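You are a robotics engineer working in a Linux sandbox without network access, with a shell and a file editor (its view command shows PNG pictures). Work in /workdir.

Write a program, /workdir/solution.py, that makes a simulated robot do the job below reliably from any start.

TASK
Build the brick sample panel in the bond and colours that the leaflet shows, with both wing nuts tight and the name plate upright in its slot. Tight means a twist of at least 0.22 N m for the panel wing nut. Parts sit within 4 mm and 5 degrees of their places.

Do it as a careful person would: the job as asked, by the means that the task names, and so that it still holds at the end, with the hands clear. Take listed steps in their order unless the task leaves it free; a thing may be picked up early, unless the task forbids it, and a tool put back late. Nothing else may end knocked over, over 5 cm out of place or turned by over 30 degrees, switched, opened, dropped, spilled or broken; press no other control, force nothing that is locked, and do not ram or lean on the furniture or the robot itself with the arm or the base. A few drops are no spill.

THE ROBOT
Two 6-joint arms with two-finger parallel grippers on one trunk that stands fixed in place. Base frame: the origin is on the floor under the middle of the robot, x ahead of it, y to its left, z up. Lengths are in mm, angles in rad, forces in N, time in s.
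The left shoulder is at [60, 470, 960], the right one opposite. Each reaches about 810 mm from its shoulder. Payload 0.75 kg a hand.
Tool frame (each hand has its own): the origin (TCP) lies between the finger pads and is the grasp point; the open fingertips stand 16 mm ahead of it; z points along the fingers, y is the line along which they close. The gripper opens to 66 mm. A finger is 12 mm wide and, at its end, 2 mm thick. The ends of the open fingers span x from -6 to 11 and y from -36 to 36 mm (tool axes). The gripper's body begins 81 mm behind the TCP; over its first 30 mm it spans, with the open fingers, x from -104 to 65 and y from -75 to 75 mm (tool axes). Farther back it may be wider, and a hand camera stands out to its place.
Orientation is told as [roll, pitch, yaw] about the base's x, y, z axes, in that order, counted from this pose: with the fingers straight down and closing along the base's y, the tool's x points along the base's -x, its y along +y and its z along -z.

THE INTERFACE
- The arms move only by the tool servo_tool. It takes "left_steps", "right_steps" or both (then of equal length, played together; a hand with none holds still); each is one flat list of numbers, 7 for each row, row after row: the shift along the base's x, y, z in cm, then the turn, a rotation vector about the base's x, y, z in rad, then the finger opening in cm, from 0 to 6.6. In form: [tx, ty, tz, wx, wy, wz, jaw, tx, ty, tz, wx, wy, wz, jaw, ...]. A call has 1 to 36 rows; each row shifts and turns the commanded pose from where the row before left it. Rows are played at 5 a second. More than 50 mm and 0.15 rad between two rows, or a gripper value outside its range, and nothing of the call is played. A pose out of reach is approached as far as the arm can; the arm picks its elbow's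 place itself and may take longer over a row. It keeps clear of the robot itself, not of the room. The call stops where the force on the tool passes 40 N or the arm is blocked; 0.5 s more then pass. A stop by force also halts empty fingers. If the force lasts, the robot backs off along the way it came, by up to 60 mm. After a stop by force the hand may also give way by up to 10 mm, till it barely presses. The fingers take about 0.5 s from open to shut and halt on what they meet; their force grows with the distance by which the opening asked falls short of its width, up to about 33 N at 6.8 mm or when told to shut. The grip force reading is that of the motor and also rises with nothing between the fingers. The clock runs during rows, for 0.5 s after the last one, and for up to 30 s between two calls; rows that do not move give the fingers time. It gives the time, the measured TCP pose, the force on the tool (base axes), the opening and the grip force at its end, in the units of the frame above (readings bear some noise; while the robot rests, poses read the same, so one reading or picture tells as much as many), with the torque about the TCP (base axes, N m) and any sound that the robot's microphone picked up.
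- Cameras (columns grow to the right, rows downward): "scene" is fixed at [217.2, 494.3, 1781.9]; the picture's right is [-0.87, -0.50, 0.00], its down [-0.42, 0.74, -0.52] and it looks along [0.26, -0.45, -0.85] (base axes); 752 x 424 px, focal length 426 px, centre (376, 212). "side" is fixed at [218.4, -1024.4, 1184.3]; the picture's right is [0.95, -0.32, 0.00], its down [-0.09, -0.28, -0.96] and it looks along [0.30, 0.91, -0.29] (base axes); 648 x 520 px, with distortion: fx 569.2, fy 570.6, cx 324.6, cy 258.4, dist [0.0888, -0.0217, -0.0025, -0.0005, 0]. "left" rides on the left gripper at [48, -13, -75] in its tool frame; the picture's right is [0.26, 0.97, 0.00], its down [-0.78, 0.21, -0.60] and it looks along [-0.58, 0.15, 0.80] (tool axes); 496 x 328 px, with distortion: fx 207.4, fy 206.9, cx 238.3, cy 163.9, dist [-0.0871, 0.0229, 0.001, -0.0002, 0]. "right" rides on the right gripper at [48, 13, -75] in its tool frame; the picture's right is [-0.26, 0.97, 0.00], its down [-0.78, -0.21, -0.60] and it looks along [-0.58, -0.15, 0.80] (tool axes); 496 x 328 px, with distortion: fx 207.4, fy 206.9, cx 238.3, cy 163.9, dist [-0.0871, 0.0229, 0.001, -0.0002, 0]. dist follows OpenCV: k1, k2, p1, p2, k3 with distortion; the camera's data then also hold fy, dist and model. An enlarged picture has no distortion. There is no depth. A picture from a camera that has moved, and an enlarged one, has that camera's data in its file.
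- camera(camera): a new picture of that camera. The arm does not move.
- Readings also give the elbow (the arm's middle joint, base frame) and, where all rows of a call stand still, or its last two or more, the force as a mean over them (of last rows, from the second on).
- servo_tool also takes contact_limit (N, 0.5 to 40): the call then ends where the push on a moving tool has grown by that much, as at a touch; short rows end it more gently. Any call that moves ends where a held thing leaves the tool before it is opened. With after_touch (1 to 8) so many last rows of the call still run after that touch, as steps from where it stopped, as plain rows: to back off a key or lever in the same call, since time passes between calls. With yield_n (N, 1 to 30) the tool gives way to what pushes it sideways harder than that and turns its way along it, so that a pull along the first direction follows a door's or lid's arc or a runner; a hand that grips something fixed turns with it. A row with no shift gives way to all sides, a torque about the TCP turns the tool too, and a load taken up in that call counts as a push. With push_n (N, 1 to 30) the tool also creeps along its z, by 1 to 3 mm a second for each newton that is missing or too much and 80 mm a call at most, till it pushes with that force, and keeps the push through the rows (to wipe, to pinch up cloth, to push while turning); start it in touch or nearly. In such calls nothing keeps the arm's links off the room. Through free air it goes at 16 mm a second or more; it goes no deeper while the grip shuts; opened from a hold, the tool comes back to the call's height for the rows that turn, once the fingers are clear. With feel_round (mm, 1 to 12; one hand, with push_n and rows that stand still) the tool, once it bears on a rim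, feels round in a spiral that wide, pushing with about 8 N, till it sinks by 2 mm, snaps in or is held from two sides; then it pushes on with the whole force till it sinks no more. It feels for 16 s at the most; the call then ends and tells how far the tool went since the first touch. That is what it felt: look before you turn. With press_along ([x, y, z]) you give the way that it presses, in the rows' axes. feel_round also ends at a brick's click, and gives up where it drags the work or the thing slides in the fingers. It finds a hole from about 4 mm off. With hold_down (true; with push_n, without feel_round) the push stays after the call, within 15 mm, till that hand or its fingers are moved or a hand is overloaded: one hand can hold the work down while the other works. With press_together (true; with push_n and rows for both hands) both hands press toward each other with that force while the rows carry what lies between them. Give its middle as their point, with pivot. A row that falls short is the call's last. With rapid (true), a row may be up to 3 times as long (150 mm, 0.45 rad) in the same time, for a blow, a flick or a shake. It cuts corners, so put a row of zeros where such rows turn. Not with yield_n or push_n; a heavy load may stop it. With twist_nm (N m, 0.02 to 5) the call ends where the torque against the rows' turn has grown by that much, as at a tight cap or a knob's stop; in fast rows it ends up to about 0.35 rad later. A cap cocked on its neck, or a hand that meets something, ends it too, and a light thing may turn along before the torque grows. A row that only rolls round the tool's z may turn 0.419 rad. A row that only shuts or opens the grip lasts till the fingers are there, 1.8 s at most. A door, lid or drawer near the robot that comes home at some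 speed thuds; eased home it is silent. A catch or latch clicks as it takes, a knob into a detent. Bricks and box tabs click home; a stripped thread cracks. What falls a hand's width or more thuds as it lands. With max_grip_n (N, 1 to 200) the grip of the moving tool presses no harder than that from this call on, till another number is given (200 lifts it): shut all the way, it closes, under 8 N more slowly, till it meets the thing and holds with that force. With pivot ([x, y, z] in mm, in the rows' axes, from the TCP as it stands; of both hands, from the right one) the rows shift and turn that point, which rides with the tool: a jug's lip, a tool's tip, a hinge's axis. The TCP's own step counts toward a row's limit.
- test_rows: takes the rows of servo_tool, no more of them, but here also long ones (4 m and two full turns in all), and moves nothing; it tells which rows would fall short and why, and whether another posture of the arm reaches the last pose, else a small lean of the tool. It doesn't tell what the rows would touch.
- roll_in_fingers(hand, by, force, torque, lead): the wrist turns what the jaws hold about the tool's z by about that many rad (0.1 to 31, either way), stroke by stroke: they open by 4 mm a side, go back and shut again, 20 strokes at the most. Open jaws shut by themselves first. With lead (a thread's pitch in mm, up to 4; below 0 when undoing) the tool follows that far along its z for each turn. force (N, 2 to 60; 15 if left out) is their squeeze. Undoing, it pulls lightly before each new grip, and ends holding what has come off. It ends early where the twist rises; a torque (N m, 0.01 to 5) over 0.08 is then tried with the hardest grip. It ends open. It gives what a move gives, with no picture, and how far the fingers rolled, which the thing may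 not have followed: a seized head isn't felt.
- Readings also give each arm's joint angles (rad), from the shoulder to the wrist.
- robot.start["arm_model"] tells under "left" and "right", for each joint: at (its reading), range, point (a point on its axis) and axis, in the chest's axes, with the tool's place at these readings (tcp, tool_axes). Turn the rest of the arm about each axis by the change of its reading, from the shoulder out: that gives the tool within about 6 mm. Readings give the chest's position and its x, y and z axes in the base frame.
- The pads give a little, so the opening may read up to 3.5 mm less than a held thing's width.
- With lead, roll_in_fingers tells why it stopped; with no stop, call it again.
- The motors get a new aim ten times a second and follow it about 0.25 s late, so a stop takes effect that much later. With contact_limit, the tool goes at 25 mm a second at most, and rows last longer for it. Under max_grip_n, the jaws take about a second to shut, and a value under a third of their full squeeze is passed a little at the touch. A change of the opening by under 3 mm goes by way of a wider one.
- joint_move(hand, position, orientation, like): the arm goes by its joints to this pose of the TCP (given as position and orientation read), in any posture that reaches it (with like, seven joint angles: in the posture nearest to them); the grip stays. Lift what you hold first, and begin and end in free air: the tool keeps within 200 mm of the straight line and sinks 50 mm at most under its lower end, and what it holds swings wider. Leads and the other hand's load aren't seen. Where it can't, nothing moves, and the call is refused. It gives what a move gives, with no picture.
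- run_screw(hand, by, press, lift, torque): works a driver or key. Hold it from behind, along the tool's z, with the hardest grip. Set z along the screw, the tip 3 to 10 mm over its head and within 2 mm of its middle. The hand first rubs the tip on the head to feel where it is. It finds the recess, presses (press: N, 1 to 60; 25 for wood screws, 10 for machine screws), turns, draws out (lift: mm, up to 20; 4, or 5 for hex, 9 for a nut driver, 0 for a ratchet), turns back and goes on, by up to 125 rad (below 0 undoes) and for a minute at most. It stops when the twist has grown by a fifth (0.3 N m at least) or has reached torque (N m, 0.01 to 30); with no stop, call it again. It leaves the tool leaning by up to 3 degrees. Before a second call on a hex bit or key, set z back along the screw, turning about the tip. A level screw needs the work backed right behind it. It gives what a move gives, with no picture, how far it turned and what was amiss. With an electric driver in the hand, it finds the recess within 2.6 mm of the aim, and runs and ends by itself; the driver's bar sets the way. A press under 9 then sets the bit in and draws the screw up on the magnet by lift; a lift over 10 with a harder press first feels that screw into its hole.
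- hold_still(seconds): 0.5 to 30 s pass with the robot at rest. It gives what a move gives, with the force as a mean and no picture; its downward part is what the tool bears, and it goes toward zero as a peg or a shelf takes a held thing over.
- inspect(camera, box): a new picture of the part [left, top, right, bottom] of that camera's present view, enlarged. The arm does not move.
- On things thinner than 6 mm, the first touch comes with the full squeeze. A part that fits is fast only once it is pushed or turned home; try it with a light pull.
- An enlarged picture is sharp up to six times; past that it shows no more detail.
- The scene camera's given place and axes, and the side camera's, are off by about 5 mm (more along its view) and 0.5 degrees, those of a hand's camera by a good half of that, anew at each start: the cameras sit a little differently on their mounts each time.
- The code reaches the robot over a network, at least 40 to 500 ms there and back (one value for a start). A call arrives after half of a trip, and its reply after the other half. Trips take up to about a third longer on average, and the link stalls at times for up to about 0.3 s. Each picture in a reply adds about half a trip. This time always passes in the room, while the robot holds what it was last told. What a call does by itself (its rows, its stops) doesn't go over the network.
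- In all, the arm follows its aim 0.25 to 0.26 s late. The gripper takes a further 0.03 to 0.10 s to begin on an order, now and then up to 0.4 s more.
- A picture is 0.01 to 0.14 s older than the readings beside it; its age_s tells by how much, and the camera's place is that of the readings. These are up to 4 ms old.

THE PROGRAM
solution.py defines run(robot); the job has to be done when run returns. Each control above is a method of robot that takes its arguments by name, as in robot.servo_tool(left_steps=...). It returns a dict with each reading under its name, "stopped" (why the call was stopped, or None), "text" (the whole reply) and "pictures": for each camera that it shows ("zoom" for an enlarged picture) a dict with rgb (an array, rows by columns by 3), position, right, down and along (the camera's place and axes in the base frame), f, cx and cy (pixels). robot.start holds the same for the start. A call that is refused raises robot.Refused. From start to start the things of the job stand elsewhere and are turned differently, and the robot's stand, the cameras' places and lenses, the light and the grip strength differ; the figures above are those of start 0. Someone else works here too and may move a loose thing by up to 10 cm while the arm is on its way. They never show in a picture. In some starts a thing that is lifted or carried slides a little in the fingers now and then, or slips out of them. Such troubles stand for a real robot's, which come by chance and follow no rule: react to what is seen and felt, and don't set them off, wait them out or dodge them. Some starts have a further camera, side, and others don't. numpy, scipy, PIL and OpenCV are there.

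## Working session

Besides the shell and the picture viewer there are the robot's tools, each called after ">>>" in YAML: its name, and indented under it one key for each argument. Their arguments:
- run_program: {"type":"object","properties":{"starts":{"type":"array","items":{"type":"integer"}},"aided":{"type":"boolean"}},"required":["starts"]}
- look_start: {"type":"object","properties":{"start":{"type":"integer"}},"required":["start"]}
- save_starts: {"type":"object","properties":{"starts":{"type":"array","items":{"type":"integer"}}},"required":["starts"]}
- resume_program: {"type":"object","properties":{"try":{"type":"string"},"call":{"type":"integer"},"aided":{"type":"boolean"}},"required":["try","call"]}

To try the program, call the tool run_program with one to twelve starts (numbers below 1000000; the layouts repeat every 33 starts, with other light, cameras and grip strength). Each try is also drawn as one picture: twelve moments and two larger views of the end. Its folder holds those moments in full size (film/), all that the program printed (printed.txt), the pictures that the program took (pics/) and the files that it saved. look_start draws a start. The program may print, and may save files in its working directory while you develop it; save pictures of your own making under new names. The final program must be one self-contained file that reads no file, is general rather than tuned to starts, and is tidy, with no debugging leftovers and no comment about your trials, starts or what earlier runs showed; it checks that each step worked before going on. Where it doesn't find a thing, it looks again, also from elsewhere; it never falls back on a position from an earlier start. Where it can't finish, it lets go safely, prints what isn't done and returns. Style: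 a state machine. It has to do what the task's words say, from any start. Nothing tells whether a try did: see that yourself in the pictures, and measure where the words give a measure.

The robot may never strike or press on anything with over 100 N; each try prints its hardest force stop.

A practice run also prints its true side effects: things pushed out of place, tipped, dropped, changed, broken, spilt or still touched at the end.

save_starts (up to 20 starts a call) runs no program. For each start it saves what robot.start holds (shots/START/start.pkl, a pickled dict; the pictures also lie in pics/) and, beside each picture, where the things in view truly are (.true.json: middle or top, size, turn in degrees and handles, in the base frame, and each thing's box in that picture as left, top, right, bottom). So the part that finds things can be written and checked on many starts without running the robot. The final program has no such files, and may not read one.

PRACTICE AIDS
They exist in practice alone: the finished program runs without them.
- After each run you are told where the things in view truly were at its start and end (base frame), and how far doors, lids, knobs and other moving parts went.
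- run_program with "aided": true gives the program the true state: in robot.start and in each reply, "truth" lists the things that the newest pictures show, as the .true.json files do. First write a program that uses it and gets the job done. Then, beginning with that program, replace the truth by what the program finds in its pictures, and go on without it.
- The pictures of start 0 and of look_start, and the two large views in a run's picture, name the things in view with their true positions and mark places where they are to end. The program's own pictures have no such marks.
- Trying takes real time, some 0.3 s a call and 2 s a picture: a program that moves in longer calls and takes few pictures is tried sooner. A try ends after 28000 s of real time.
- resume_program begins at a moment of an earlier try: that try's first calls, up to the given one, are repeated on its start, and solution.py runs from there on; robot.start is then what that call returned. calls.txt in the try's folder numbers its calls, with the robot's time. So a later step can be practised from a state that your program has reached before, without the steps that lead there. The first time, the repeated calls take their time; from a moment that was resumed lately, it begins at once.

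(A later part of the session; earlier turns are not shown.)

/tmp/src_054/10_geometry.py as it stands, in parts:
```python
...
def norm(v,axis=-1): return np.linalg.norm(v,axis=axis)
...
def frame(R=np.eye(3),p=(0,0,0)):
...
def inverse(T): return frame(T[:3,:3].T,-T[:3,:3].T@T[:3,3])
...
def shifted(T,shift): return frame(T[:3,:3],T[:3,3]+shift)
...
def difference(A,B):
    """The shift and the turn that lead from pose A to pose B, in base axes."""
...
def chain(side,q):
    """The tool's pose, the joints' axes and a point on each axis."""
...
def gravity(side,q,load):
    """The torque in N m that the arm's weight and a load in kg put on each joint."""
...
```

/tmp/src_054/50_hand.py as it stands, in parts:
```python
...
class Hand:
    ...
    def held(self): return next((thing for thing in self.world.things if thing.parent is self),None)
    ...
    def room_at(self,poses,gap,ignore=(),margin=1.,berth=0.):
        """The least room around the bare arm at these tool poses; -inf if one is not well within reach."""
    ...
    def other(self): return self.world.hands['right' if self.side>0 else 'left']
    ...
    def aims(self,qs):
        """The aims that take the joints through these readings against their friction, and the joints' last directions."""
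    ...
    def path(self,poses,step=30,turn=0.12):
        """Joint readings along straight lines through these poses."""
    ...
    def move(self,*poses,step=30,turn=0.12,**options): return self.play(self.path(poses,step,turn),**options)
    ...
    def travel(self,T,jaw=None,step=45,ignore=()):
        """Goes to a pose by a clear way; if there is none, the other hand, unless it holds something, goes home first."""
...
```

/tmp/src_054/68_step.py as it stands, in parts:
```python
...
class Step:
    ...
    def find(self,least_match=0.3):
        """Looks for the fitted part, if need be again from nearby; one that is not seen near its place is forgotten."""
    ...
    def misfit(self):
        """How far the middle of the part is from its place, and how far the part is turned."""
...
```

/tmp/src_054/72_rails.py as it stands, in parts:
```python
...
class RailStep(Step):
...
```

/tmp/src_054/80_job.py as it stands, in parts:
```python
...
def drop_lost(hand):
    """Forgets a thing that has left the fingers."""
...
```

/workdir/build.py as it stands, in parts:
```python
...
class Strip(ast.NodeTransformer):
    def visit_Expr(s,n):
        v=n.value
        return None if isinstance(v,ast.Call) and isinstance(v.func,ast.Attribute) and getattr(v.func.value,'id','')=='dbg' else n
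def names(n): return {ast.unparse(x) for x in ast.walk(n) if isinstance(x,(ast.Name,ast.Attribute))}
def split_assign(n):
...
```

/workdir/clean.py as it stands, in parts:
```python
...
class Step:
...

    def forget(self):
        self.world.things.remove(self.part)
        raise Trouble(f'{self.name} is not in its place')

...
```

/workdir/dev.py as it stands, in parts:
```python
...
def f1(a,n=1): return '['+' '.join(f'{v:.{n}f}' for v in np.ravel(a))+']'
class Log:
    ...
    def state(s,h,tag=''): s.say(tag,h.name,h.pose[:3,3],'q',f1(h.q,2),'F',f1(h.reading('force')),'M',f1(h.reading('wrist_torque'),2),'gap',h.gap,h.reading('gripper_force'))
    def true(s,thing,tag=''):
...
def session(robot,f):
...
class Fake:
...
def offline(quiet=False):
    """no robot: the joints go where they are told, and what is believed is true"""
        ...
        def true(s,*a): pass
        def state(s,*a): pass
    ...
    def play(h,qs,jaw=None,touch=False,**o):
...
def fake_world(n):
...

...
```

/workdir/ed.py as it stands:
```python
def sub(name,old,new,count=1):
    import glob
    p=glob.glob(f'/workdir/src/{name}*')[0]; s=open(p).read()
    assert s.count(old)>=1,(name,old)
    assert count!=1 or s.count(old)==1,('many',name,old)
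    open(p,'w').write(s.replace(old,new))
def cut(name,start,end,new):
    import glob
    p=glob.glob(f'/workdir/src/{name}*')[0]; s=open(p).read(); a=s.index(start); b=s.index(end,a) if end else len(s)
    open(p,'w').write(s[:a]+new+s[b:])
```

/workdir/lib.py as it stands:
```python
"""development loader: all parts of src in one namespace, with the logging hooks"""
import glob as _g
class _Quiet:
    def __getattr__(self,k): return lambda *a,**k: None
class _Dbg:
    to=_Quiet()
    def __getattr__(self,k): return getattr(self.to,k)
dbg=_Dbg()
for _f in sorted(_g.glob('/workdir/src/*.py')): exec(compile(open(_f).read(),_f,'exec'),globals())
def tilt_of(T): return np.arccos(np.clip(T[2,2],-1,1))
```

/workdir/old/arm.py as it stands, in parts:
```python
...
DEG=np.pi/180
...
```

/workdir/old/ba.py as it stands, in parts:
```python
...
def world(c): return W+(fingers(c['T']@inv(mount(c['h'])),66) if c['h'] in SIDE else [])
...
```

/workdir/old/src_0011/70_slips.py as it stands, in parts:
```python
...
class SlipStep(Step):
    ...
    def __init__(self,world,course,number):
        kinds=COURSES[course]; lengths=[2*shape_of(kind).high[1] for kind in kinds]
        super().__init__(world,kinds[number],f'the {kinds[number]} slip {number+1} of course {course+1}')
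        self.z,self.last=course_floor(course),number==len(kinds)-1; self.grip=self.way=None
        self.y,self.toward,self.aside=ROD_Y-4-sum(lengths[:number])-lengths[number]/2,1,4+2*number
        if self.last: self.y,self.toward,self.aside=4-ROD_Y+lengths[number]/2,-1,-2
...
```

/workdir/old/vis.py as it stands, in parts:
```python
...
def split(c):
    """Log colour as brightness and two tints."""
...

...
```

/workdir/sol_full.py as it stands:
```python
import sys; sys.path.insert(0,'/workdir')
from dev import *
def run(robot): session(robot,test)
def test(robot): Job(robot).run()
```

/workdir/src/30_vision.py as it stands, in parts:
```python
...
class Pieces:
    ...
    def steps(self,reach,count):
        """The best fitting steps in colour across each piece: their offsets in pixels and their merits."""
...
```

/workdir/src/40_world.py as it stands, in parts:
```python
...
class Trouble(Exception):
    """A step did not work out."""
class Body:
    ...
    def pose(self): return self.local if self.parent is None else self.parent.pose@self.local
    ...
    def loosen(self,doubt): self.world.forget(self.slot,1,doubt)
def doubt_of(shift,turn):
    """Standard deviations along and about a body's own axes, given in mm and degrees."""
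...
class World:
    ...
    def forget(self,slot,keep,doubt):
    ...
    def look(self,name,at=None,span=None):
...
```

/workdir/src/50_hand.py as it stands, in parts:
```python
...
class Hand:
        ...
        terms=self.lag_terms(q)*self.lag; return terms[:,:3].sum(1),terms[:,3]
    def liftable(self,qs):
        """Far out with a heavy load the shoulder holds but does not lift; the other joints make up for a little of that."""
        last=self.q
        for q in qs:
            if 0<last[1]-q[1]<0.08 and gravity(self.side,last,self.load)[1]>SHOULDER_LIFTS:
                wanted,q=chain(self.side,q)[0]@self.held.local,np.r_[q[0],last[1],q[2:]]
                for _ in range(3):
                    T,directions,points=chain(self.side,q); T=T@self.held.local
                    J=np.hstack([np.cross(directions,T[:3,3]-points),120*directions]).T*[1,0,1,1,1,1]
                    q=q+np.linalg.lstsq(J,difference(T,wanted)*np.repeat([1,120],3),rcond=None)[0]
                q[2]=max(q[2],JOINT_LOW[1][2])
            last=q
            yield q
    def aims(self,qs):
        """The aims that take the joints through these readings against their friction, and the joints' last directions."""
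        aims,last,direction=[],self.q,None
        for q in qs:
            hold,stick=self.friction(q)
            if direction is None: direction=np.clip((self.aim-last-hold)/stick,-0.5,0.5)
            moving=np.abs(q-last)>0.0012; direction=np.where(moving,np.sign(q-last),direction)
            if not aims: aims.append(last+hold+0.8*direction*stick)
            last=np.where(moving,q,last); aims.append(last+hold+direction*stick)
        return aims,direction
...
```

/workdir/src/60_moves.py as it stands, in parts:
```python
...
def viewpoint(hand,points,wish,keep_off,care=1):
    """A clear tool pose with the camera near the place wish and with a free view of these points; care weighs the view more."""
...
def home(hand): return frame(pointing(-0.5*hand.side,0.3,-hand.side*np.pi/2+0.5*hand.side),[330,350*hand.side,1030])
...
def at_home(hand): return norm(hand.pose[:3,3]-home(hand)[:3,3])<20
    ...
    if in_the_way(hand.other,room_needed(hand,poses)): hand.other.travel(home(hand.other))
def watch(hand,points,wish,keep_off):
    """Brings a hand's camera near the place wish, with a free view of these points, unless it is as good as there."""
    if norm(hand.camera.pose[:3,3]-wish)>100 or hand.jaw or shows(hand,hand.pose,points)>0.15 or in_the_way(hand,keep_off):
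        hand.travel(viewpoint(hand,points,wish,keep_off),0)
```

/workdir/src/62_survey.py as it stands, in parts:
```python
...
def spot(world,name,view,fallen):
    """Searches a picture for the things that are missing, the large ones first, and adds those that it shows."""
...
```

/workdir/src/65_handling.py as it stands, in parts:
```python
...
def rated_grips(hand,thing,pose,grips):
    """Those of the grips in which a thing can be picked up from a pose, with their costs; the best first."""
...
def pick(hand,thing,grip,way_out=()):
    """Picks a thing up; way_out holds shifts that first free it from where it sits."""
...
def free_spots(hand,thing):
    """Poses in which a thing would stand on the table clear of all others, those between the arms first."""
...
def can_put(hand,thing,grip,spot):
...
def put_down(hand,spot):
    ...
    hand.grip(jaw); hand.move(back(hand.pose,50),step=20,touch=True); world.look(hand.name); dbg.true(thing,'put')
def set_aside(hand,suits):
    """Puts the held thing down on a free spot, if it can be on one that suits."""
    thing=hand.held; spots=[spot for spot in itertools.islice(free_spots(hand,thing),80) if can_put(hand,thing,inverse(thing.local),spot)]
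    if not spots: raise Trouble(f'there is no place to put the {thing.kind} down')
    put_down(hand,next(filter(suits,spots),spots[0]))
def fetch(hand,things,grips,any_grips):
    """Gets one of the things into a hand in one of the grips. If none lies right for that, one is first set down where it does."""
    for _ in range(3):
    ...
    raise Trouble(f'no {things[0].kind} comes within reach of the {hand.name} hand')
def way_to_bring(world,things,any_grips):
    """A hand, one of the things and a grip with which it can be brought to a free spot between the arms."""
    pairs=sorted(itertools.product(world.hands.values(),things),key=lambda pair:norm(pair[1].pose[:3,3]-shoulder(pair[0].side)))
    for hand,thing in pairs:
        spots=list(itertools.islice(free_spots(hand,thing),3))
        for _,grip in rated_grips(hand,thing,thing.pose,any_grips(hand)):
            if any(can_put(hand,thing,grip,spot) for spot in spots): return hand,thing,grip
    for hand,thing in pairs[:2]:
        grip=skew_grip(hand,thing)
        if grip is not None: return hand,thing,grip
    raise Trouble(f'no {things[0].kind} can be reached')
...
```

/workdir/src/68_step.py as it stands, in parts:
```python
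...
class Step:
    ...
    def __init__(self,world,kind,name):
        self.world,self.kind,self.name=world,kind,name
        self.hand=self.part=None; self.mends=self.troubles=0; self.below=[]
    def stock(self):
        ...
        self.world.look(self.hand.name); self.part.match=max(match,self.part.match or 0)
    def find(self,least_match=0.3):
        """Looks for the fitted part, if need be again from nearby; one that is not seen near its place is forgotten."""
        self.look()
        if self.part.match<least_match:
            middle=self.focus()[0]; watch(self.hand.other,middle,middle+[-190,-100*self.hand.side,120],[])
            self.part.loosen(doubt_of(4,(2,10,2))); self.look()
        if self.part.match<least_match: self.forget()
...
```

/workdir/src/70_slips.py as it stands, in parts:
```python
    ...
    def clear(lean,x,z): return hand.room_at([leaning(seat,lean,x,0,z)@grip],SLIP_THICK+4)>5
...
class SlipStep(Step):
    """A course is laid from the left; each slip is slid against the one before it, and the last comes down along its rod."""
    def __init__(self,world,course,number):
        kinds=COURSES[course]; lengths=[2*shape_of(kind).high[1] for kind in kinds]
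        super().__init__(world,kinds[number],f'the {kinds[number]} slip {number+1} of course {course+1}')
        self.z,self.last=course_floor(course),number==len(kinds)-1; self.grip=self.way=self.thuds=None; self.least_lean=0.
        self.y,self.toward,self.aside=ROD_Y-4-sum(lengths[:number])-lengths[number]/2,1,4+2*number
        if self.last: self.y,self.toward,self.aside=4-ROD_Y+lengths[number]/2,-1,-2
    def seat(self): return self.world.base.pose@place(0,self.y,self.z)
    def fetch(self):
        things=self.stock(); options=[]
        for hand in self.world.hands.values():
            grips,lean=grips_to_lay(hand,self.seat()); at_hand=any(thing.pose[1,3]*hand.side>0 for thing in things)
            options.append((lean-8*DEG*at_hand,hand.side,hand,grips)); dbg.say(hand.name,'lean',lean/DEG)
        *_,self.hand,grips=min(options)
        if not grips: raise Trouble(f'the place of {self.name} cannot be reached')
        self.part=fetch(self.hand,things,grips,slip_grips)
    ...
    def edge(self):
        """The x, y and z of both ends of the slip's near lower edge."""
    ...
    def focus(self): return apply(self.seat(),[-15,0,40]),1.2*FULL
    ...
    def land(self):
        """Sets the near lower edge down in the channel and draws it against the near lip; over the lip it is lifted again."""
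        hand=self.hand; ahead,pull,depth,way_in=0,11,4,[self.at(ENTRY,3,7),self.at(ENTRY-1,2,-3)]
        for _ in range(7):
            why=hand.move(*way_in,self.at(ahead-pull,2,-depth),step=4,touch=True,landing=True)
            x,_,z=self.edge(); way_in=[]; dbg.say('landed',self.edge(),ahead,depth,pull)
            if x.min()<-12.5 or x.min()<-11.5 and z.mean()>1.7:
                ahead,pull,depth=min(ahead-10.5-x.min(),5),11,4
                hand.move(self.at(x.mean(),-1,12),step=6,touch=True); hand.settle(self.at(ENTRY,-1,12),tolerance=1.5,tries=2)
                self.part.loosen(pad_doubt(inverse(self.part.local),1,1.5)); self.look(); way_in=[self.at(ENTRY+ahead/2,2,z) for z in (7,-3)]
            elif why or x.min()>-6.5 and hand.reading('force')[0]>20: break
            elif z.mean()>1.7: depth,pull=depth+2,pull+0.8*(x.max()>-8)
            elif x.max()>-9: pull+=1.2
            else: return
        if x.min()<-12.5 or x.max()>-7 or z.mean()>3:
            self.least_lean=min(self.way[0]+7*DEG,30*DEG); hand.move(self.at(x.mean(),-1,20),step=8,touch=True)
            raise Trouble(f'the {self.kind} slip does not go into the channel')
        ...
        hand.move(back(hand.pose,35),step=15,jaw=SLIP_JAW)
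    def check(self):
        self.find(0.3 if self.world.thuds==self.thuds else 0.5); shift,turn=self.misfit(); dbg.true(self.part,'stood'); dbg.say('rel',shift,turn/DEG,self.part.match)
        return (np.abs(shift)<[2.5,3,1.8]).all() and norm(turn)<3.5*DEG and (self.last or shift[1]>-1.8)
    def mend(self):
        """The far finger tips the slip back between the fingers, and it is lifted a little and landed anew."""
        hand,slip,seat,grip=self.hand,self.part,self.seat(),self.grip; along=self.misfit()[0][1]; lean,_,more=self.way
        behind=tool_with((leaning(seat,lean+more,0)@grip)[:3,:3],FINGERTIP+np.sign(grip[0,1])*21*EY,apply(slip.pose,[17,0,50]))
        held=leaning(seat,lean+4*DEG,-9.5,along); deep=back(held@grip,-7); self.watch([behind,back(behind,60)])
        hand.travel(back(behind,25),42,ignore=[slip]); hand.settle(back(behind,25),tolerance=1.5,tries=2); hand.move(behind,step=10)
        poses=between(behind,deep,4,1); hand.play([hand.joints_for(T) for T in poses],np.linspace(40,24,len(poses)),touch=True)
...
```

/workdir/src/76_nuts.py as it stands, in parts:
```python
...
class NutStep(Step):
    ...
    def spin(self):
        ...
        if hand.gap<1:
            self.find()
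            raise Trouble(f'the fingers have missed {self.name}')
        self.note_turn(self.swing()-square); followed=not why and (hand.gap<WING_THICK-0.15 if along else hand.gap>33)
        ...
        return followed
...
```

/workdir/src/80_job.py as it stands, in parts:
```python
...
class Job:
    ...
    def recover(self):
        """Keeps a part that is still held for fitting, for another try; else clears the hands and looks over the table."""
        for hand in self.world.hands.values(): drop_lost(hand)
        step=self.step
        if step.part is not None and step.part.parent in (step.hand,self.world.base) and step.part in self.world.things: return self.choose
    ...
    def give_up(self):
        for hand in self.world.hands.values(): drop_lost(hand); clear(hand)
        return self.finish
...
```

```bash
cd /workdir && python3 - <<'E'
from ed import *
cut('50',"    def liftable(self,qs):","    def aims(self,qs):",'''    def without_shoulder(self,q,wanted,levers):
        """Joint readings, with the shoulder as in q, that bring the held thing near a pose; its turns count with these levers."""
        weights=np.r_[1,1,1,levers]
        for _ in range(3):
            T,directions,points=chain(self.side,q); T=T@self.held.local
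            J=(np.hstack([np.cross(directions,T[:3,3]-points),directions])*weights).T*[1,0,1,1,1,1]
            q=q+np.linalg.lstsq(J,difference(T,wanted)*weights,rcond=None)[0]
        return np.clip(q,JOINT_LOW[self.wrist],JOINT_HIGH[self.wrist])
    def overloaded(self,q,margin=0.): return self.held is not None and gravity(self.side,q,self.load)[1]>SHOULDER_LIFTS-margin
    def liftable(self,qs):
        """Far out with a heavy load the shoulder holds but does not lift; the other joints make up for a little of that."""
        last=self.q
        for q in qs:
            if 0<last[1]-q[1]<0.08 and self.overloaded(last):
                q=self.without_shoulder(np.r_[q[0],last[1],q[2:]],chain(self.side,q)[0]@self.held.local,(120,120,120))
            last=q
            yield q
''')
sub('60',"def watch(hand,",'''def relieve(hand):
    """Where the shoulder cannot lift its load, the wrist swings that toward the robot till it can, and the shoulder rises."""
    qs=[hand.q]
    while hand.overloaded(qs[-1],0.6) and len(qs)<18:
        wanted=shifted(chain(hand.side,qs[-1])[0]@hand.held.local,[-12,0,2])
        qs.append(hand.without_shoulder(qs[-1],wanted,(120,10,120)))
    if len(qs)>1:
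        if not at_home(hand.other): hand.other.travel(home(hand.other))
        hand.play(qs[1:]+[qs[-1]-[0,lift,0,0,0,0] for lift in np.linspace(0.02,0.25,10)],touch=True); dbg.state(hand,'relieved'); dbg.say(np.array(qs[-1]),gravity(hand.side,qs[-1],hand.load)[1])
def watch(hand,''')
sub('80',"        for hand in self.world.hands.values(): drop_lost(hand)\n","        for hand in self.world.hands.values(): drop_lost(hand); relieve(hand)\n")
sub('80',"drop_lost(hand); clear(hand)","drop_lost(hand); relieve(hand); clear(hand)")
sub('70',"elif x.max()>-9: pull+=1.2","elif x.mean()>-9.2 or x.max()>-7.8: pull+=1.2")
cut('68',"    def find(self,least_match=0.3):","    def forget(self):",'''    def look_again(self):
        """Looks at the fitted part from another side."""
        watcher,middle=self.hand.other,self.focus()[0]
        watcher.travel(viewpoint(watcher,middle,middle+[-200,70*watcher.side,90],[]),0)
        self.part.loosen(doubt_of(3,(2,8,2))); self.look()
    def check(self):
        """Whether the part sits right. One that is not seen near its place, or only faintly after a thud, is forgotten."""
        least_match=0.5 if self.world.thuds>self.thuds else 0.3
        self.look(); dbg.true(self.part,'fitted'); dbg.say('rel',self.misfit()[0],self.misfit()[1]/DEG,self.part.match)
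        if self.part.match<least_match or not self.sits(*self.misfit()): self.look_again(); dbg.say('rel again',self.misfit()[0],self.misfit()[1]/DEG,self.part.match)
        if self.part.match<least_match: self.forget()
        return self.sits(*self.misfit())
    def sits(self,shift,turn): return norm(shift)<3.5 and norm(turn)<4*DEG
''')
sub('68',"self.below=[]","self.below,self.thuds=[],np.inf")
sub('70',"self.grip=self.way=self.thuds=None","self.grip=self.way=None")
cut('70',"    def check(self):","    def mend(self):",'''    def sits(self,shift,turn):
        """The last slip of a course is held by its gap; the others must leave room for it."""
        return abs(shift[0])<2.5 and -3.5<shift[2]<1.8 and norm(turn)<3.5*DEG and (self.last or -1.8<shift[1]<3.5)
''')
cut('72',"    def check(self):",None,'')
cut('74',"    def check(self):",None,'')
sub('76',"            self.find()\n","            super().check()\n")
E
tail -5 src/72* src/74*; grep -n "super().check" -B3 -A3 src/76*
```

```text
88-        most=TWIST if along or self.height()>1.2 else TWIST/2
89-        why=hand.send(aims+aims[-1:],[0]*(len(aims)+1),twist_nm=most,max_grip_n=SOFT_GRIP if along else FULL_GRIP); dbg.state(hand,f'end at {self.swing()/DEG:.0f} {why}')
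90-        if hand.gap<1:
91:            super().check()
92-            raise Trouble(f'the fingers have missed {self.name}')
93-        self.note_turn(self.swing()-square); followed=not why and (hand.gap<WING_THICK-0.15 if along else hand.gap>33)
94-        if followed: self.idle_twists.append(self.twist())tail: option used in invalid context -- 5
```

```bash
cd /workdir && python3 - <<'E'
from ed import *
sub('68','''    def check(self):
        """Whether the part sits right. One that is not seen near its place, or only faintly after a thud, is forgotten."""''','''    def find(self):
        """Looks for the fitted part. One that is not seen near its place, or only faintly after a thud, is forgotten."""''')
sub('68',"self.forget()\n        return self.sits","self.forget()\n    def check(self):\n        self.find()\n        return self.sits")
sub('76',"            super().check()\n","            self.find()\n")
cut('65',"    for _ in range(3):\n        ways=[(*rated","def way_to_bring",'''    for tries_left in (3,2,1,0):
        ways=[(*rated,thing) for thing in things for rated in rated_grips(hand,thing,thing.pose,grips)]
        if ways:
            _,grip,thing=min(ways,key=lambda way:way[0])
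            pick(hand,thing,grip)
            return thing
        if tries_left:
            giver,thing,grip=way_to_bring(hand.world,things,any_grips); pick(giver,thing,grip)
            set_aside(giver,lambda spot:rated_grips(hand,thing,spot,grips))
            if giver is not hand: giver.travel(home(giver))
    raise Trouble(f'no {things[0].kind} comes within reach of the {hand.name} hand')
''')
cut('65',"def set_aside(hand,suits):","def fetch(",'''def set_aside(hand,suits):
    """Puts the held thing down on a free spot, if it can be on one that suits. A rail held from the front goes down edge first."""
    thing=hand.held; grip=inverse(thing.local); rest=frame(ry(55*DEG),14*EZ) if thing.kind=='rail' and grip[0,2]>0.8 else np.eye(4)
    spots=[spot@rest for spot in itertools.islice(free_spots(hand,thing),80) if can_put(hand,thing,grip,spot@rest)]
    if not spots: raise Trouble(f'there is no place to put the {thing.kind} down')
    put_down(hand,next(filter(suits,spots),spots[0]))
''')
E
cat > t35.py <<'E'
from dev import *
for n in sorted(map(int,os.listdir('shots'))):
    w,L,R=fake_world(n); print(n,w.base.pose[:2,3],end='; ')
offline()
w,L,R=fake_world(0)
for h in (L,R): h.travel(home(h))
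st=RailStep(w,0,[]); st.fetch(); clear(st.hand); print(st.part.pose)
E
OMP_NUM_THREADS=1 python3 t35.py
```

```text
0 [670. -60.]; 1 [670. -60.]; 2 [620. -10.]; 3 [620. -10.]; 4 [670. -60.]; 5 [620. -10.]; 6 [620. -10.]; 7 [620. -10.]; 8 [620. -10.]; 9 [620. -10.]; 10 [620. -10.]; 11 [620. -10.]; 12 [620. -10.]; 13 [620. -10.]; 14 [620. -10.]; 15 [620. -10.]; 16 [620. -60.]; 17 [670. -60.]; 18 [620. -10.]; 19 [620. -10.]; 33 [670. -60.]; 34 [670. -60.]; 35 [620. -10.]; 36 [620. -10.]; 37 [670. -60.]; 38 [620. -10.]; 4s pick rail left [402.0 -55.0 740.0] z [0.0 -0.5 -0.9] skew 0.0
7s confirm 0.7 None
9s miss [0.0 -0.0 0.0]
22s miss [-0.0 -0.0 0.0]Traceback (most recent call last):
  File "/workdir/t35.py", line 7, in <module>
    st=RailStep(w,0,[]); st.fetch(); clear(st.hand); print(st.part.pose)
                                     ~~~~~^^^^^^^^^
  File "/workdir/src/80_job.py", line 77, in clear
    if hand.held is not None: set_aside(hand,lambda spot:True)
                              ~~~~~~~~~^^^^^^^^^^^^^^^^^^^^^^^
  File "/workdir/src/65_handling.py", line 118, in set_aside
    if not spots: raise Trouble(f'there is no place to put the {thing.kind} down')
                  ^^^^^^^^^^^^^^^^^^^^^^^^^^^^^^^^^^^^^^^^^^^^^^^^^^^^^^^^^^^^^^^^
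lib.Trouble: there is no place to put the rail down
```

```bash
cd /workdir && cat > t35.py <<'E'
from dev import *
offline(True)
for n in (0,5):
  w,L,R=fake_world(n)
  for h in (L,R): h.travel(home(h))
  st=RailStep(w,0,[]); st.fetch(); h,t=st.hand,st.part; g=inverse(t.local); S=list(itertools.islice(free_spots(h,t),80)); print(len(S),S[0][:2,3])
  for roll in (40,55,70):
    for z in (14,18,22,26):
        rest=frame(ry(roll*DEG),z*EZ); print(roll,z,f1([h.room_at([s@rest@g],27,[t]) for s in S[:5]]),sum(can_put(h,t,g,s@rest) for s in S))
E
OMP_NUM_THREADS=1 python3 t35.py
```

```text
15 [395. -20.]
40 14 [-4.5 -4.5 -4.5 -4.5 -4.5] 0
40 18 [-0.5 -0.5 -0.5 -0.5 -0.5] 12
40 22 [3.5 3.5 3.5 3.5 3.5] 12
40 26 [7.5 7.5 7.5 7.5 7.5] 12
55 14 [-5.4 -5.4 -5.4 -5.4 -5.4] 0
55 18 [-1.4 -1.4 -1.4 -1.4 -1.4] 9
55 22 [2.6 2.6 2.6 2.6 2.6] 9
55 26 [6.6 6.6 6.6 6.6 6.6] 9
70 14 [-5.1 -5.1 -5.1 -5.1 -5.1] 0
70 18 [-1.1 -1.1 -1.1 -1.1 -1.1] 12
70 22 [2.9 2.9 2.9 2.9 2.9] 13
70 26 [6.9 6.9 6.9 4.5 6.9] 14
17 [365.   0.]
40 14 [-4.5 -4.5 -4.5 -4.5 -4.5] 0
40 18 [-0.5 -0.5 -0.5 -0.5 -0.5] 0
40 22 [3.5 3.5 1.7 1.9 3.5] 0
40 26 [7.5 7.5 1.6 1.8 7.5] 0
55 14 [-5.4 -5.4 -5.4 -5.4 -5.4] 0
55 18 [-1.4 -1.4 -1.4 -1.4 -1.4] 17
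55 22 [2.6 2.6 2.6 2.6 2.6] 17
55 26 [6.6 6.6 6.6 6.6 6.6] 17
70 14 [-5.1 -5.1 -5.1 -5.1 -inf] 0
70 18 [-1.1 -1.1 -1.1 -1.1 -1.1] 13
70 22 [2.9 2.9 2.9 2.9 2.9] 14
70 26 [6.0 6.4 6.9 6.9 6.7] 15
```

```bash
cd /workdir && python3 - <<'E'
from ed import *
sub('65',"frame(ry(55*DEG),14*EZ)","frame(ry(70*DEG),21*EZ)")
E
cat > solution.py <<'E'
import sys; sys.path.insert(0,'/workdir')
from dev import *
def run(robot): session(robot,test)
def test(robot):
    land=SlipStep.land
    def failing(s):
        land(s)
        if not s.troubles:
            s.least_lean=min(s.way[0]+7*DEG,30*DEG); s.hand.move(s.at(s.edge()[0].mean(),-1,20),step=8,touch=True); dbg.state(s.hand,'forced')
            raise Trouble('forced')
    SlipStep.land=failing
    job=Job(robot); del job.steps[2:]; job.run()
E
```

```text
(no output)
```

>>> run_program:
  starts: [34,26]
  aided: true

```text
start 34: the program ran to its end; ended at 266 s after 117 calls; force stops 1, the hardest at 40 N; side effects: none; picture: runs/055_start34/film.png
truly, at the start (base frame, mm): brick slip middle [394.0, 313.0, 768.0], turned -88.0 degrees; brick slip middle [469.0, -415.0, 768.0], turned -84.0 degrees; joint rail middle [386.0, -41.0, 746.0], turned -88.0 degrees; half brick slip middle [584.0, 260.0, 768.0], turned -79.0 degrees; brick slip middle [399.0, -427.0, 768.0], turned -78.0 degrees; half brick slip middle [657.0, 253.0, 768.0], turned -97.0 degrees; joint rail middle [448.0, -20.0, 746.0], turned -88.0 degrees; brick slip middle [524.0, 291.0, 768.0], turned -90.0 degrees; brick slip middle [527.0, -464.0, 768.0], turned -88.0 degrees; joint rail middle [513.0, -68.0, 746.0], turned -93.0 degrees; half brick slip middle [580.0, -348.0, 768.0], turned -96.0 degrees; brick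 slip middle [480.0, 347.0, 768.0], turned -89.0 degrees; half brick slip middle [645.0, -385.0, 768.0], turned -97.0 degrees; joint rail middle [583.0, -47.0, 746.0], turned -90.0 degrees; name plate middle [690.0, 275.0, 768.0], turned -90.0 degrees; panel wing nut middle [644.0, -506.0, 751.0], turned -119.0 degrees
truly, at the end (base frame, mm): brick slip middle [394.0, 313.0, 768.0], turned -88.0 degrees; brick slip middle [671.0, -163.0, 782.0], turned -90.0 degrees; joint rail middle [386.0, -41.0, 746.0], turned -88.0 degrees; half brick slip middle [584.0, 260.0, 768.0], turned -79.0 degrees; brick slip middle [399.0, -427.0, 768.0], turned -78.0 degrees; half brick slip middle [657.0, 253.0, 768.0], turned -97.0 degrees; joint rail middle [448.0, -20.0, 746.0], turned -88.0 degrees; brick slip middle [670.0, 43.0, 782.0], turned -90.0 degrees; brick slip middle [527.0, -464.0, 768.0], turned -88.0 degrees; joint rail middle [513.0, -68.0, 746.0], turned -93.0 degrees; half brick slip middle [580.0, -348.0, 768.0], turned -96.0 degrees; brick slip middle [480.0, 347.0, 768.0], turned -89.0 degrees; half brick slip middle [645.0, -385.0, 768.0], turned -97.0 degrees; joint rail middle [583.0, -47.0, 746.0], turned -90.0 degrees; name plate middle [690.0, 275.0, 768.0], turned -90.0 degrees; panel wing nut middle [644.0, -506.0, 751.0], turned -119.0 degrees
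Trouble: forced
Trouble: forced

start 26: the program ran to its end; ended at 303 s after 104 calls; force stops 0; side effects: none; picture: runs/055_start26/film.png
truly, at the start (base frame, mm): brick slip middle [340.0, 368.0, 768.0], turned -89.0 degrees; brick slip middle [420.0, -370.0, 768.0], turned -83.0 degrees; joint rail middle [345.0, -19.0, 746.0], turned -89.0 degrees; half brick slip middle [527.0, 297.0, 768.0], turned -98.0 degrees; brick slip middle [355.0, -363.0, 768.0], turned -90.0 degrees; half brick slip middle [714.0, 281.0, 768.0], turned -98.0 degrees; joint rail middle [410.0, -10.0, 746.0], turned -90.0 degrees; brick slip middle [451.0, 344.0, 768.0], turned -90.0 degrees; brick slip middle [472.0, -378.0, 768.0], turned -91.0 degrees; joint rail middle [464.0, -18.0, 746.0], turned -91.0 degrees; half brick slip middle [525.0, -335.0, 768.0], turned -90.0 degrees; brick slip middle [392.0, 363.0, 768.0], turned -84.0 degrees; half brick slip middle [596.0, -361.0, 768.0], turned -75.0 degrees; joint rail middle [534.0, -46.0, 746.0], turned -90.0 degrees; name plate middle [640.0, 325.0, 768.0], turned -90.0 degrees; panel wing nut middle [607.0, -468.0, 751.0], turned -98.0 degrees
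truly, at the end (base frame, mm): brick slip middle [340.0, 368.0, 768.0], turned -89.0 degrees; brick slip middle [420.0, -370.0, 768.0], turned -83.0 degrees; joint rail middle [345.0, -19.0, 746.0], turned -89.0 degrees; half brick slip middle [527.0, 297.0, 768.0], turned -98.0 degrees; brick slip middle [355.0, -363.0, 768.0], turned -90.0 degrees; half brick slip middle [714.0, 281.0, 768.0], turned -98.0 degrees; joint rail middle [410.0, -10.0, 746.0], turned -90.0 degrees; brick slip middle [620.0, 93.0, 782.0], turned -90.0 degrees; brick slip middle [621.0, -113.0, 782.0], turned -90.0 degrees; joint rail middle [464.0, -18.0, 746.0], turned -91.0 degrees; half brick slip middle [525.0, -335.0, 768.0], turned -90.0 degrees; brick slip middle [392.0, 363.0, 768.0], turned -84.0 degrees; half brick slip middle [596.0, -361.0, 768.0], turned -75.0 degrees; joint rail middle [534.0, -46.0, 746.0], turned -90.0 degrees; name plate middle [640.0, 325.0, 768.0], turned -90.0 degrees; panel wing nut middle [607.0, -468.0, 751.0], turned -98.0 degrees
Trouble: forced
Trouble: forced
```

```bash
cd /workdir; for s in 34 26; do grep -vE "^ |^$|^lib" runs/055_start$s/log.txt | grep -vE "found|STATE choose|located|doubtful$" | cut -c1-200 | grep -vE "look" ; done
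```

```text
#0 0s STATE start the full brown slip 1 of course 1
#2 2s STATE survey the full brown slip 1 of course 1
#8 11s size full buff 20.79 10.83 0.5
#8 11s size full red 13.6 8.24 0.61
#8 11s size half buff 11.34 6.66 0.36
#8 11s size half red 11.72 7.86 0.52
#8 11s size half red 9.62 5.04 0.41
#8 11s size half buff 10.42 5.46 0.33
#10 48s size full red 16.7 7.18 0.64
#10 48s size half red 7.57 5.25 0.46
#10 48s size half red 5.77 4.27 0.39
#12 64s size full red 17.34 10.31 0.73
#12 64s size half red 9.16 6.44 0.47
#12 64s size half red 7.9 6.83 0.43
#14 74s size half buff 3.58 3.13 0.38
#16 84s size full buff 7.9 3.41 0.4
#16 84s missing {}
#16 84s STATE fetch the full brown slip 1 of course 1
#16 84s left lean 32.0
#16 84s right lean inf
#16 84s pick full brown left [527.1 296.1 740.0] z [0.0 -0.5 -0.9] skew 0.0
#18 90s confirm 0.53 brown
#18 90s seen full brown est [528.4 294.7 768.5] yaw -0.5 tilt 0.0 | true [524 291 768] 0.0 0
#21 94s miss [-0.7 0.2 -0.5]
#22 96s shut left [528.6 305.3 793.0] q [0.10 0.70 1.55 0.77 0.95 1.28] F [0.8 1.1 4.9] M [0.03 0.12 -0.16] gap 19.9 27.8
#23 98s STATE fit the full brown slip 1 of course 1
#23 98s lean [32.0 32.0 8.0]
#30 109s hover full brown est [662.4 43.9 853.8] yaw 0.1 tilt 31.8 | true [659 41 853] 0.0 32
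#30 109s lean [32.0 32.0 8.0]
#35 116s REOPENED left 0.52 0.63
#35 116s low full brown est [658.5 40.7 788.0] yaw -0.4 tilt 31.8 | true [655 38 788] 0.0 32
#35 116s edge [-8.6 -7.7 -106.5 96.4 4.5 3.9]
#36 120s landed [-9.1 -7.8 -102.8 100.2 -3.0 -4.2] 0 4 11
#37 122s landed [-8.7 -8.7 -102.2 100.8 -3.8 -4.7] 0 4 12.2
#38 123s landed [-11.1 -9.3 -100.6 102.4 -3.3 -3.4] 0 4 13.4
#39 125s forced left [648.2 54.5 829.5] q [0.53 1.11 0.67 0.39 0.67 1.82] F [0.7 0.1 -6.9] M [-0.07 -0.03 0.06] gap 19.9 27.6
#39 125s TROUBLE Traceback (most recent call last):
#39 125s STATE recover the full brown slip 1 of course 1
#41 134s TEXT ['stopped in row 26 (left hand): the arm was blocked; the commanded pose is now the measured one']
#43 136s relieved left [496.9 61.4 864.4] q [0.53 1.10 0.50 0.70 1.59 2.30] F [-0.1 1.5 -6.0] M [-0.01 -0.06 0.06] gap 19.9 27.9
#43 136s [0.5 1.1 0.5 0.7 1.6 2.3] 12.2
#43 136s STATE fit the full brown slip 1 of course 1
#43 136s lean [32.0 32.0 8.0]
#49 145s hover full brown est [665.4 39.2 862.5] yaw 0.1 tilt 32.3 | true [662 37 862] 0.0 32
#49 145s lean [32.0 32.0 8.0]
#54 151s low full brown est [659.7 42.6 789.3] yaw -0.0 tilt 31.6 | true [656 40 788] 0.0 31
#54 151s edge [-6.7 -7.1 -104.5 98.5 5.9 5.0]
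#55 156s landed [-9.1 -8.9 -101.4 101.6 0.1 -0.9] 0 4 11
#56 158s landed [-9.0 -8.6 -101.2 101.8 0.9 0.1] 0 4 12.2
#57 159s landed [-10.1 -9.1 -101.6 101.4 1.4 0.5] 0 4 13.4
#60 165s STATE check the full brown slip 1 of course 1
#62 165s fitted full brown est [672.9 46.1 783.3] yaw -0.1 tilt 1.2 | true [670 43 782] 0.0 0
#62 165s rel [0.3 0.7 0.5] [-0.2 -1.2 0.1] 0.79
#62 165s MARK  real 314s
#62 165s STATE fetch the full brown slip 2 of course 1
#62 165s left lean inf
#62 165s right lean 18.0
#62 165s pick full brown right [470.6 -412.4 740.0] z [0.0 0.3 -0.9] skew 0.0
#64 172s confirm 0.45 brown
#64 172s seen full brown est [471.7 -412.1 768.5] yaw 6.2 tilt 0.0 | true [469 -415 768] 6.0 0
#71 183s miss [-0.1 0.5 0.5]
#72 184s shut right [472.8 -420.6 796.9] q [-0.04 0.52 1.81 0.41 0.92 1.16] F [3.2 -1.0 0.5] M [0.20 0.02 -0.05] gap 19.6 28.3
#73 186s STATE fit the full brown slip 2 of course 1
#73 186s lean [18.0 18.0 4.0]
#80 197s hover full brown est [669.6 -157.4 853.6] yaw -0.3 tilt 18.6 | true [667 -162 854] 0.0 18
#80 197s lean [18.0 20.0 4.0]
#84 204s gap [-3.1 -3.7 -100.7 102.3 44.1 43.8]
#87 207s low full brown est [664.4 -158.3 794.8] yaw 0.2 tilt 18.2 | true [662 -163 795] 0.0 18
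#87 207s edge [-8.4 -9.3 -100.3 102.7 11.1 11.5]
#88 211s landed [-7.4 -8.7 -99.7 103.3 -0.7 0.5] 0 4 11
#89 213s landed [-10.3 -10.6 -99.9 103.1 -2.2 -0.8] 0 4 12.2
#90 214s forced right [652.8 -166.1 825.9] q [0.42 1.05 0.69 0.20 1.01 1.87] F [2.6 2.0 -9.4] M [0.05 -0.02 0.00] gap 19.6 28.1
#90 214s TROUBLE Traceback (most recent call last):
#90 214s STATE recover the full brown slip 2 of course 1
#92 223s TEXT ['stopped in row 24 (right hand): the force on the tool passed its limit at 40 N (the readings are from after the stop); the commanded pose is now the measured one']
#94 225s relieved right [494.4 -164.2 857.2] q [0.42 1.04 0.69 0.52 1.78 2.10] F [4.3 3.3 -5.8] M [-0.08 0.02 0.05] gap 19.6 28.4
#94 225s [0.4 1.1 0.7 0.5 1.8 2.1] 11.54
#94 225s STATE fit the full brown slip 2 of course 1
#94 225s lean [26.0 26.0 0.0]
#102 238s hover full brown est [671.9 -154.4 866.3] yaw 0.1 tilt 24.8 | true [669 -159 867] 0.0 24
#102 238s lean [26.0 26.0 0.0]
#106 244s gap [-3.6 -5.0 -100.1 102.9 41.6 40.1]
#109 247s low full brown est [659.2 -157.5 793.5] yaw -0.0 tilt 25.5 | true [656 -163 793] 0.0 25
#109 247s edge [-10.0 -10.1 -99.9 103.1 10.0 10.4]
#110 251s landed [-10.0 -10.8 -99.3 103.7 0.4 1.7] 0 4 11
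#113 257s STATE check the full brown slip 2 of course 1
#115 257s fitted full brown est [673.0 -158.0 782.4] yaw 0.0 tilt 0.9 | true [671 -163 782] 0.0 0
#115 257s rel [0.6 1.2 0.7] [0.0 -0.8 0.1] 0.7
#115 257s MARK  real 452s
#115 257s STATE finish []
#0 0s STATE start the full brown slip 1 of course 1
#2 2s STATE survey the full brown slip 1 of course 1
#8 10s size full red 33.01 14.83 0.76
#8 10s size half red 17.08 10.54 0.44
#8 10s size half red 14.15 8.95 0.44
#8 10s size full buff 11.41 5.86 0.45
#8 10s size half buff 3.17 2.85 0.55
#10 45s size full red 27.24 12.58 0.68
#10 45s size half red 8.45 7.6 0.7
#10 45s size full buff 3.46 1.09 0.32
#10 45s size half buff 2.64 2.99 0.59
#12 69s size half red 11.44 7.55 0.45
#12 69s size half red 7.17 5.98 0.53
#12 69s size half buff 2.29 0.96 0.26
#14 86s size half red 4.86 4.27 0.4
#14 86s size half red 2.23 2.17 0.65
#14 86s size half buff 6.14 5.15 0.43
#14 86s size half buff -0.01 -0.13 0.22
#14 86s doubtful ('leaflet', '0.09', None) ('half buff', '0.21', 'table')
#16 118s size full red 12.72 5.33 0.57
#16 118s size full buff 10.31 4.25 0.42
#18 143s size half red 2.1 2.42 0.66
#18 143s size half buff 2.47 0.11 0.23
#18 143s doubtful ('full brown', '0.27', 'brown')
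#18 143s size half buff 5.41 2.16 0.29
#18 143s missing {}
#18 143s STATE fetch the full brown slip 1 of course 1
#18 143s left lean 16.0
#18 143s right lean inf
#18 143s pick full brown left [459.6 345.0 740.0] z [0.0 -0.3 -0.9] skew 0.0
#20 158s confirm 0.28 brown
#20 158s seen full brown est [458.2 343.1 768.5] yaw -0.7 tilt 0.0 | true [451 344 768] 0.0 0
#24 163s miss [0.1 -0.5 1.2]
#25 164s shut left [459.0 350.1 797.0] q [0.14 0.49 1.87 0.46 0.84 1.36] F [2.2 0.0 5.2] M [0.21 0.17 -0.10] gap 19.6 33.1
#26 166s STATE fit the full brown slip 1 of course 1
#26 166s lean [18.0 18.0 4.0]
#31 174s hover full brown est [620.8 85.6 855.5] yaw -0.1 tilt 18.4 | true [614 88 855] 0.0 18
#31 174s lean [18.0 18.0 4.0]
#36 179s low full brown est [620.9 87.1 791.3] yaw -0.2 tilt 17.9 | true [614 90 791] 0.0 18
#36 179s edge [-6.3 -7.0 -105.4 97.6 7.2 6.7]
#37 182s landed [-8.4 -9.3 -102.3 100.7 0.7 -1.0] 0 4 11
#38 184s landed [-11.0 -10.5 -102.5 100.5 0.9 -0.7] 0 4 12.2
#39 185s forced left [608.5 97.6 827.6] q [0.56 1.01 0.77 0.15 0.98 2.02] F [1.6 -0.5 -7.7] M [-0.03 -0.04 0.02] gap 19.6 33.3
#39 185s TROUBLE Traceback (most recent call last):
#39 185s STATE recover the full brown slip 1 of course 1
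#41 194s relieved left [456.7 87.9 986.1] q [0.57 0.75 0.78 0.58 1.69 2.18] F [6.5 -4.0 -3.5] M [0.07 -0.11 0.04] gap 19.6 32.8
#41 194s [0.6 1.0 0.8 0.6 1.7 2.2] 11.49
#41 194s STATE fit the full brown slip 1 of course 1
#41 194s lean [26.0 26.0 0.0]
#47 206s hover full brown est [615.3 85.5 852.8] yaw -0.1 tilt 26.3 | true [609 90 852] 0.0 26
#47 206s lean [26.0 26.0 0.0]
#52 211s low full brown est [617.2 87.1 792.1] yaw -0.4 tilt 25.7 | true [611 91 792] 0.0 25
#52 211s edge [-5.6 -5.7 -104.5 98.5 8.4 8.1]
#53 214s landed [-9.8 -9.3 -102.9 100.1 1.2 -0.6] 0 4 11
#56 220s STATE check the full brown slip 1 of course 1
#58 220s fitted full brown est [626.7 89.8 782.4] yaw -0.4 tilt 0.3 | true [620 93 782] 0.0 0
#58 220s rel [0.5 -0.3 0.0] [-0.1 -0.2 0.1] 0.63
#58 220s MARK  real 413s
#58 220s STATE fetch the full brown slip 2 of course 1
#58 220s left lean inf
#58 220s right lean 12.0
#58 220s pick full brown right [473.6 -376.6 740.0] z [0.0 0.2 -1.0] skew 0.0
#60 227s confirm 0.34 brown
#60 227s seen full brown est [473.7 -377.7 768.5] yaw -1.4 tilt 0.0 | true [472 -378 768] -1.0 0
#63 231s miss [0.4 -0.9 -0.5]
#64 232s shut right [473.9 -384.8 795.9] q [0.14 0.50 1.81 0.19 0.83 1.53] F [1.1 0.2 3.8] M [-0.27 -0.03 -0.05] gap 19.8 33.1
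#65 234s STATE fit the full brown slip 2 of course 1
#65 234s lean [16.0 18.0 4.0]
#70 243s hover full brown est [617.4 -115.3 850.9] yaw -0.5 tilt 18.1 | true [614 -113 851] 0.0 18
#70 243s lean [18.0 18.0 4.0]
#74 249s gap [-5.8 -6.2 -101.1 101.9 35.6 35.5]
#76 250s REOPENED left 0.51 0.59
#77 250s low full brown est [618.8 -115.3 790.2] yaw -0.2 tilt 18.0 | true [615 -113 790] 0.0 18
#77 250s edge [-5.5 -6.2 -101.3 101.7 6.4 6.7]
#78 254s landed [-7.3 -8.4 -100.7 102.3 -0.2 0.5] 0 4 11
#79 255s landed [-8.4 -10.0 -101.0 102.0 -0.3 0.8] 0 4 12.2
#80 256s forced right [608.1 -117.8 832.0] q [0.60 1.02 0.71 -0.08 1.07 2.12] F [-1.8 -1.0 -6.2] M [0.06 -0.01 0.00] gap 19.8 33.3
#80 256s TROUBLE Traceback (most recent call last):
#80 256s STATE recover the full brown slip 2 of course 1
#82 266s relieved right [452.4 -108.8 994.2] q [0.60 0.78 0.67 0.40 1.81 2.17] F [3.8 2.5 -5.6] M [-0.10 0.02 0.01] gap 19.8 33.3
#82 266s [0.6 1.0 0.7 0.4 1.8 2.2] 11.51
#82 266s STATE fit the full brown slip 2 of course 1
#82 266s lean [26.0 26.0 0.0]
#88 277s hover full brown est [615.5 -112.5 852.6] yaw -1.1 tilt 25.7 | true [613 -111 852] -1.0 26
#88 277s lean [26.0 26.0 0.0]
#92 282s gap [-6.7 -7.1 -100.8 102.2 38.0 35.9]
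#95 284s low full brown est [612.1 -114.0 790.1] yaw 0.3 tilt 26.0 | true [609 -113 790] 1.0 26
#95 284s edge [-6.3 -8.6 -100.3 102.7 6.1 7.4]
#96 288s landed [-7.9 -9.7 -99.7 103.2 -0.0 0.1] 0 4 11
#97 289s landed [-11.1 -11.7 -99.8 103.2 -0.1 0.5] 0 4 12.2
#100 294s STATE check the full brown slip 2 of course 1
#102 294s fitted full brown est [623.2 -114.2 782.0] yaw -0.3 tilt 0.3 | true [621 -113 782] 0.0 0
#102 294s rel [0.3 1.0 0.1] [0.1 -0.1 0.1] 0.75
#102 294s MARK  real 536s
#102 294s STATE finish []
```

```bash
cd /workdir && cp sol_full.py solution.py && python3 build.py && OMP_NUM_THREADS=1 python3 t17.py 4 | tail -3; cp -r src /tmp/src_056
```

```text
Traceback (most recent call last):
  File "/workdir/build.py", line 149, in <module>
    if __name__=='__main__': open(sys.argv[1] if len(sys.argv)>1 else '/workdir/clean.py','w').write(build())
                                                                                                     ~~~~~^^
  File "/workdir/build.py", line 130, in build
    out+=fold(l)
         ~~~~^^^
  File "/workdir/build.py", line 101, in fold
    options=[opened(text,ind)]; m=re.match(r'(return|if|elif|while) ',text); start=m.end() if m else None
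             ~~~~~~^^^^^^^^^^
  File "/workdir/build.py", line 91, in opened
    _,pairs=scan(text); best=None
            ~~~~^^^^^^
  File "/workdir/build.py", line 53, in scan
    d=0; breaks=collections.defaultdict(list); pairs=[]; toks=tokens(text); comp=False; lam=False; loop=False
                                                              ~~~~~~^^^^^^
  File "/workdir/build.py", line 42, in tokens
    for t in tokenize.generate_tokens(io.StringIO('('+text+')').readline):
             ~~~~~~~~~~~~~~~~~~~~~~~~^^^^^^^^^^^^^^^^^^^^^^^^^^^^^^^^^^^^
    raise TokenError(msg, (e.lineno, e.offset)) from None
tokenize.TokenError: ('EOF in multi-line string', (1, 115))
```

```bash
cd /workdir && python3 - <<'E'
s=open('build.py').read()
s=s.replace("        v=n.value\n        return None","        v=n.value\n        if isinstance(v,ast.Constant): v.value=' '.join(v.value.split())\n        return None")
open('build.py','w').write(s)
E
python3 build.py && OMP_NUM_THREADS=1 python3 t17.py 4 | tail -3
```

```text
unused in learn start
3146 lines; too long: []
===== 4 {} [670. -60.]
Traceback (most recent call last):
  File "/workdir/t17.py", line 15, in <module>
    print('=====',n,dict(missing(w)),w.base.pose[:2,3]); job.run()
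                                                         ~~~~~~~^^
  File "/workdir/src/80_job.py", line 17, in run
    try: dbg.say('STATE',state.__name__,self.steps and self.step.name); state=state()
                                                                              ~~~~~^^
  File "/workdir/src/80_job.py", line 44, in fetch
    self.step.fetch()
    ~~~~~~~~~~~~~~~^^
  File "/workdir/src/70_slips.py", line 55, in fetch
    self.part=fetch(self.hand,things,grips,slip_grips)
              ~~~~~^^^^^^^^^^^^^^^^^^^^^^^^^^^^^^^^^^^
  File "/workdir/src/65_handling.py", line 126, in fetch
    pick(hand,thing,grip)
    ~~~~^^^^^^^^^^^^^^^^^
  File "/workdir/src/65_handling.py", line 65, in pick
    hand.travel(target(60),jaw_for(thing,grip)); confirm(hand,thing); dbg.true(thing,'seen')
                                                 ~~~~~~~^^^^^^^^^^^^
  File "/workdir/src/65_handling.py", line 88, in confirm
    if resize(world,hand.name,view,thing) or norm(middle_of(thing)-was)>25: raise Trouble(f'the {thing.kind} is not as it was seen')
       ~~~~~~^^^^^^^^^^^^^^^^^^^^^^^^^^^^
  File "/workdir/src/62_survey.py", line 59, in resize
    (own,_,_),(score,match,pose)=(max((rate(kind,pose) for pose in slides(thing.pose,60)),key=lambda rated:rated[0]) for kind in (thing.kind,other))
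    ^^^^^^^^^^^^^^^^^^^^^^^^^^^^
  File "/workdir/src/62_survey.py", line 59, in <genexpr>
    (own,_,_),(score,match,pose)=(max((rate(kind,pose) for pose in slides(thing.pose,60)),key=lambda rated:rated[0]) for kind in (thing.kind,other))
                                  ~~~^^^^^^^^^^^^^^^^^^^^^^^^^^^^^^^^^^^^^^^^^^^^^^^^^^^^^^^^^^^^^^^^^^^^^^^^^^^^^^^
  File "/workdir/src/62_survey.py", line 59, in <genexpr>
    (own,_,_),(score,match,pose)=(max((rate(kind,pose) for pose in slides(thing.pose,60)),key=lambda rated:rated[0]) for kind in (thing.kind,other))
                                       ~~~~^^^^^^^^^^^
  File "/workdir/src/62_survey.py", line 58, in rate
    return agreement(view,world.cameras[name].pose,scene,number,lying(2,1.5,pose))
  File "/workdir/src/30_vision.py", line 139, in agreement
    T=scene[number][1]; pieces=Pieces(view,eye,scene,[number])
                               ~~~~~~^^^^^^^^^^^^^^^^^^^^^^^^^
  File "/workdir/src/30_vision.py", line 70, in __init__
    table,A,B=edges_in_view(view,eye,scene,wanted)
              ~~~~~~~~~~~~~^^^^^^^^^^^^^^^^^^^^^^^
  File "/workdir/src/30_vision.py", line 61, in edges_in_view
    for wall in ([0,0,1,-15],[1,0,-view.low[0],0],[-1,0,view.high[0],0],[0,1,-view.low[1],0],[0,-1,view.high[1],0]):
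                                   ^^^^^^^^
AttributeError: 'NoneType' object has no attribute 'low'
```

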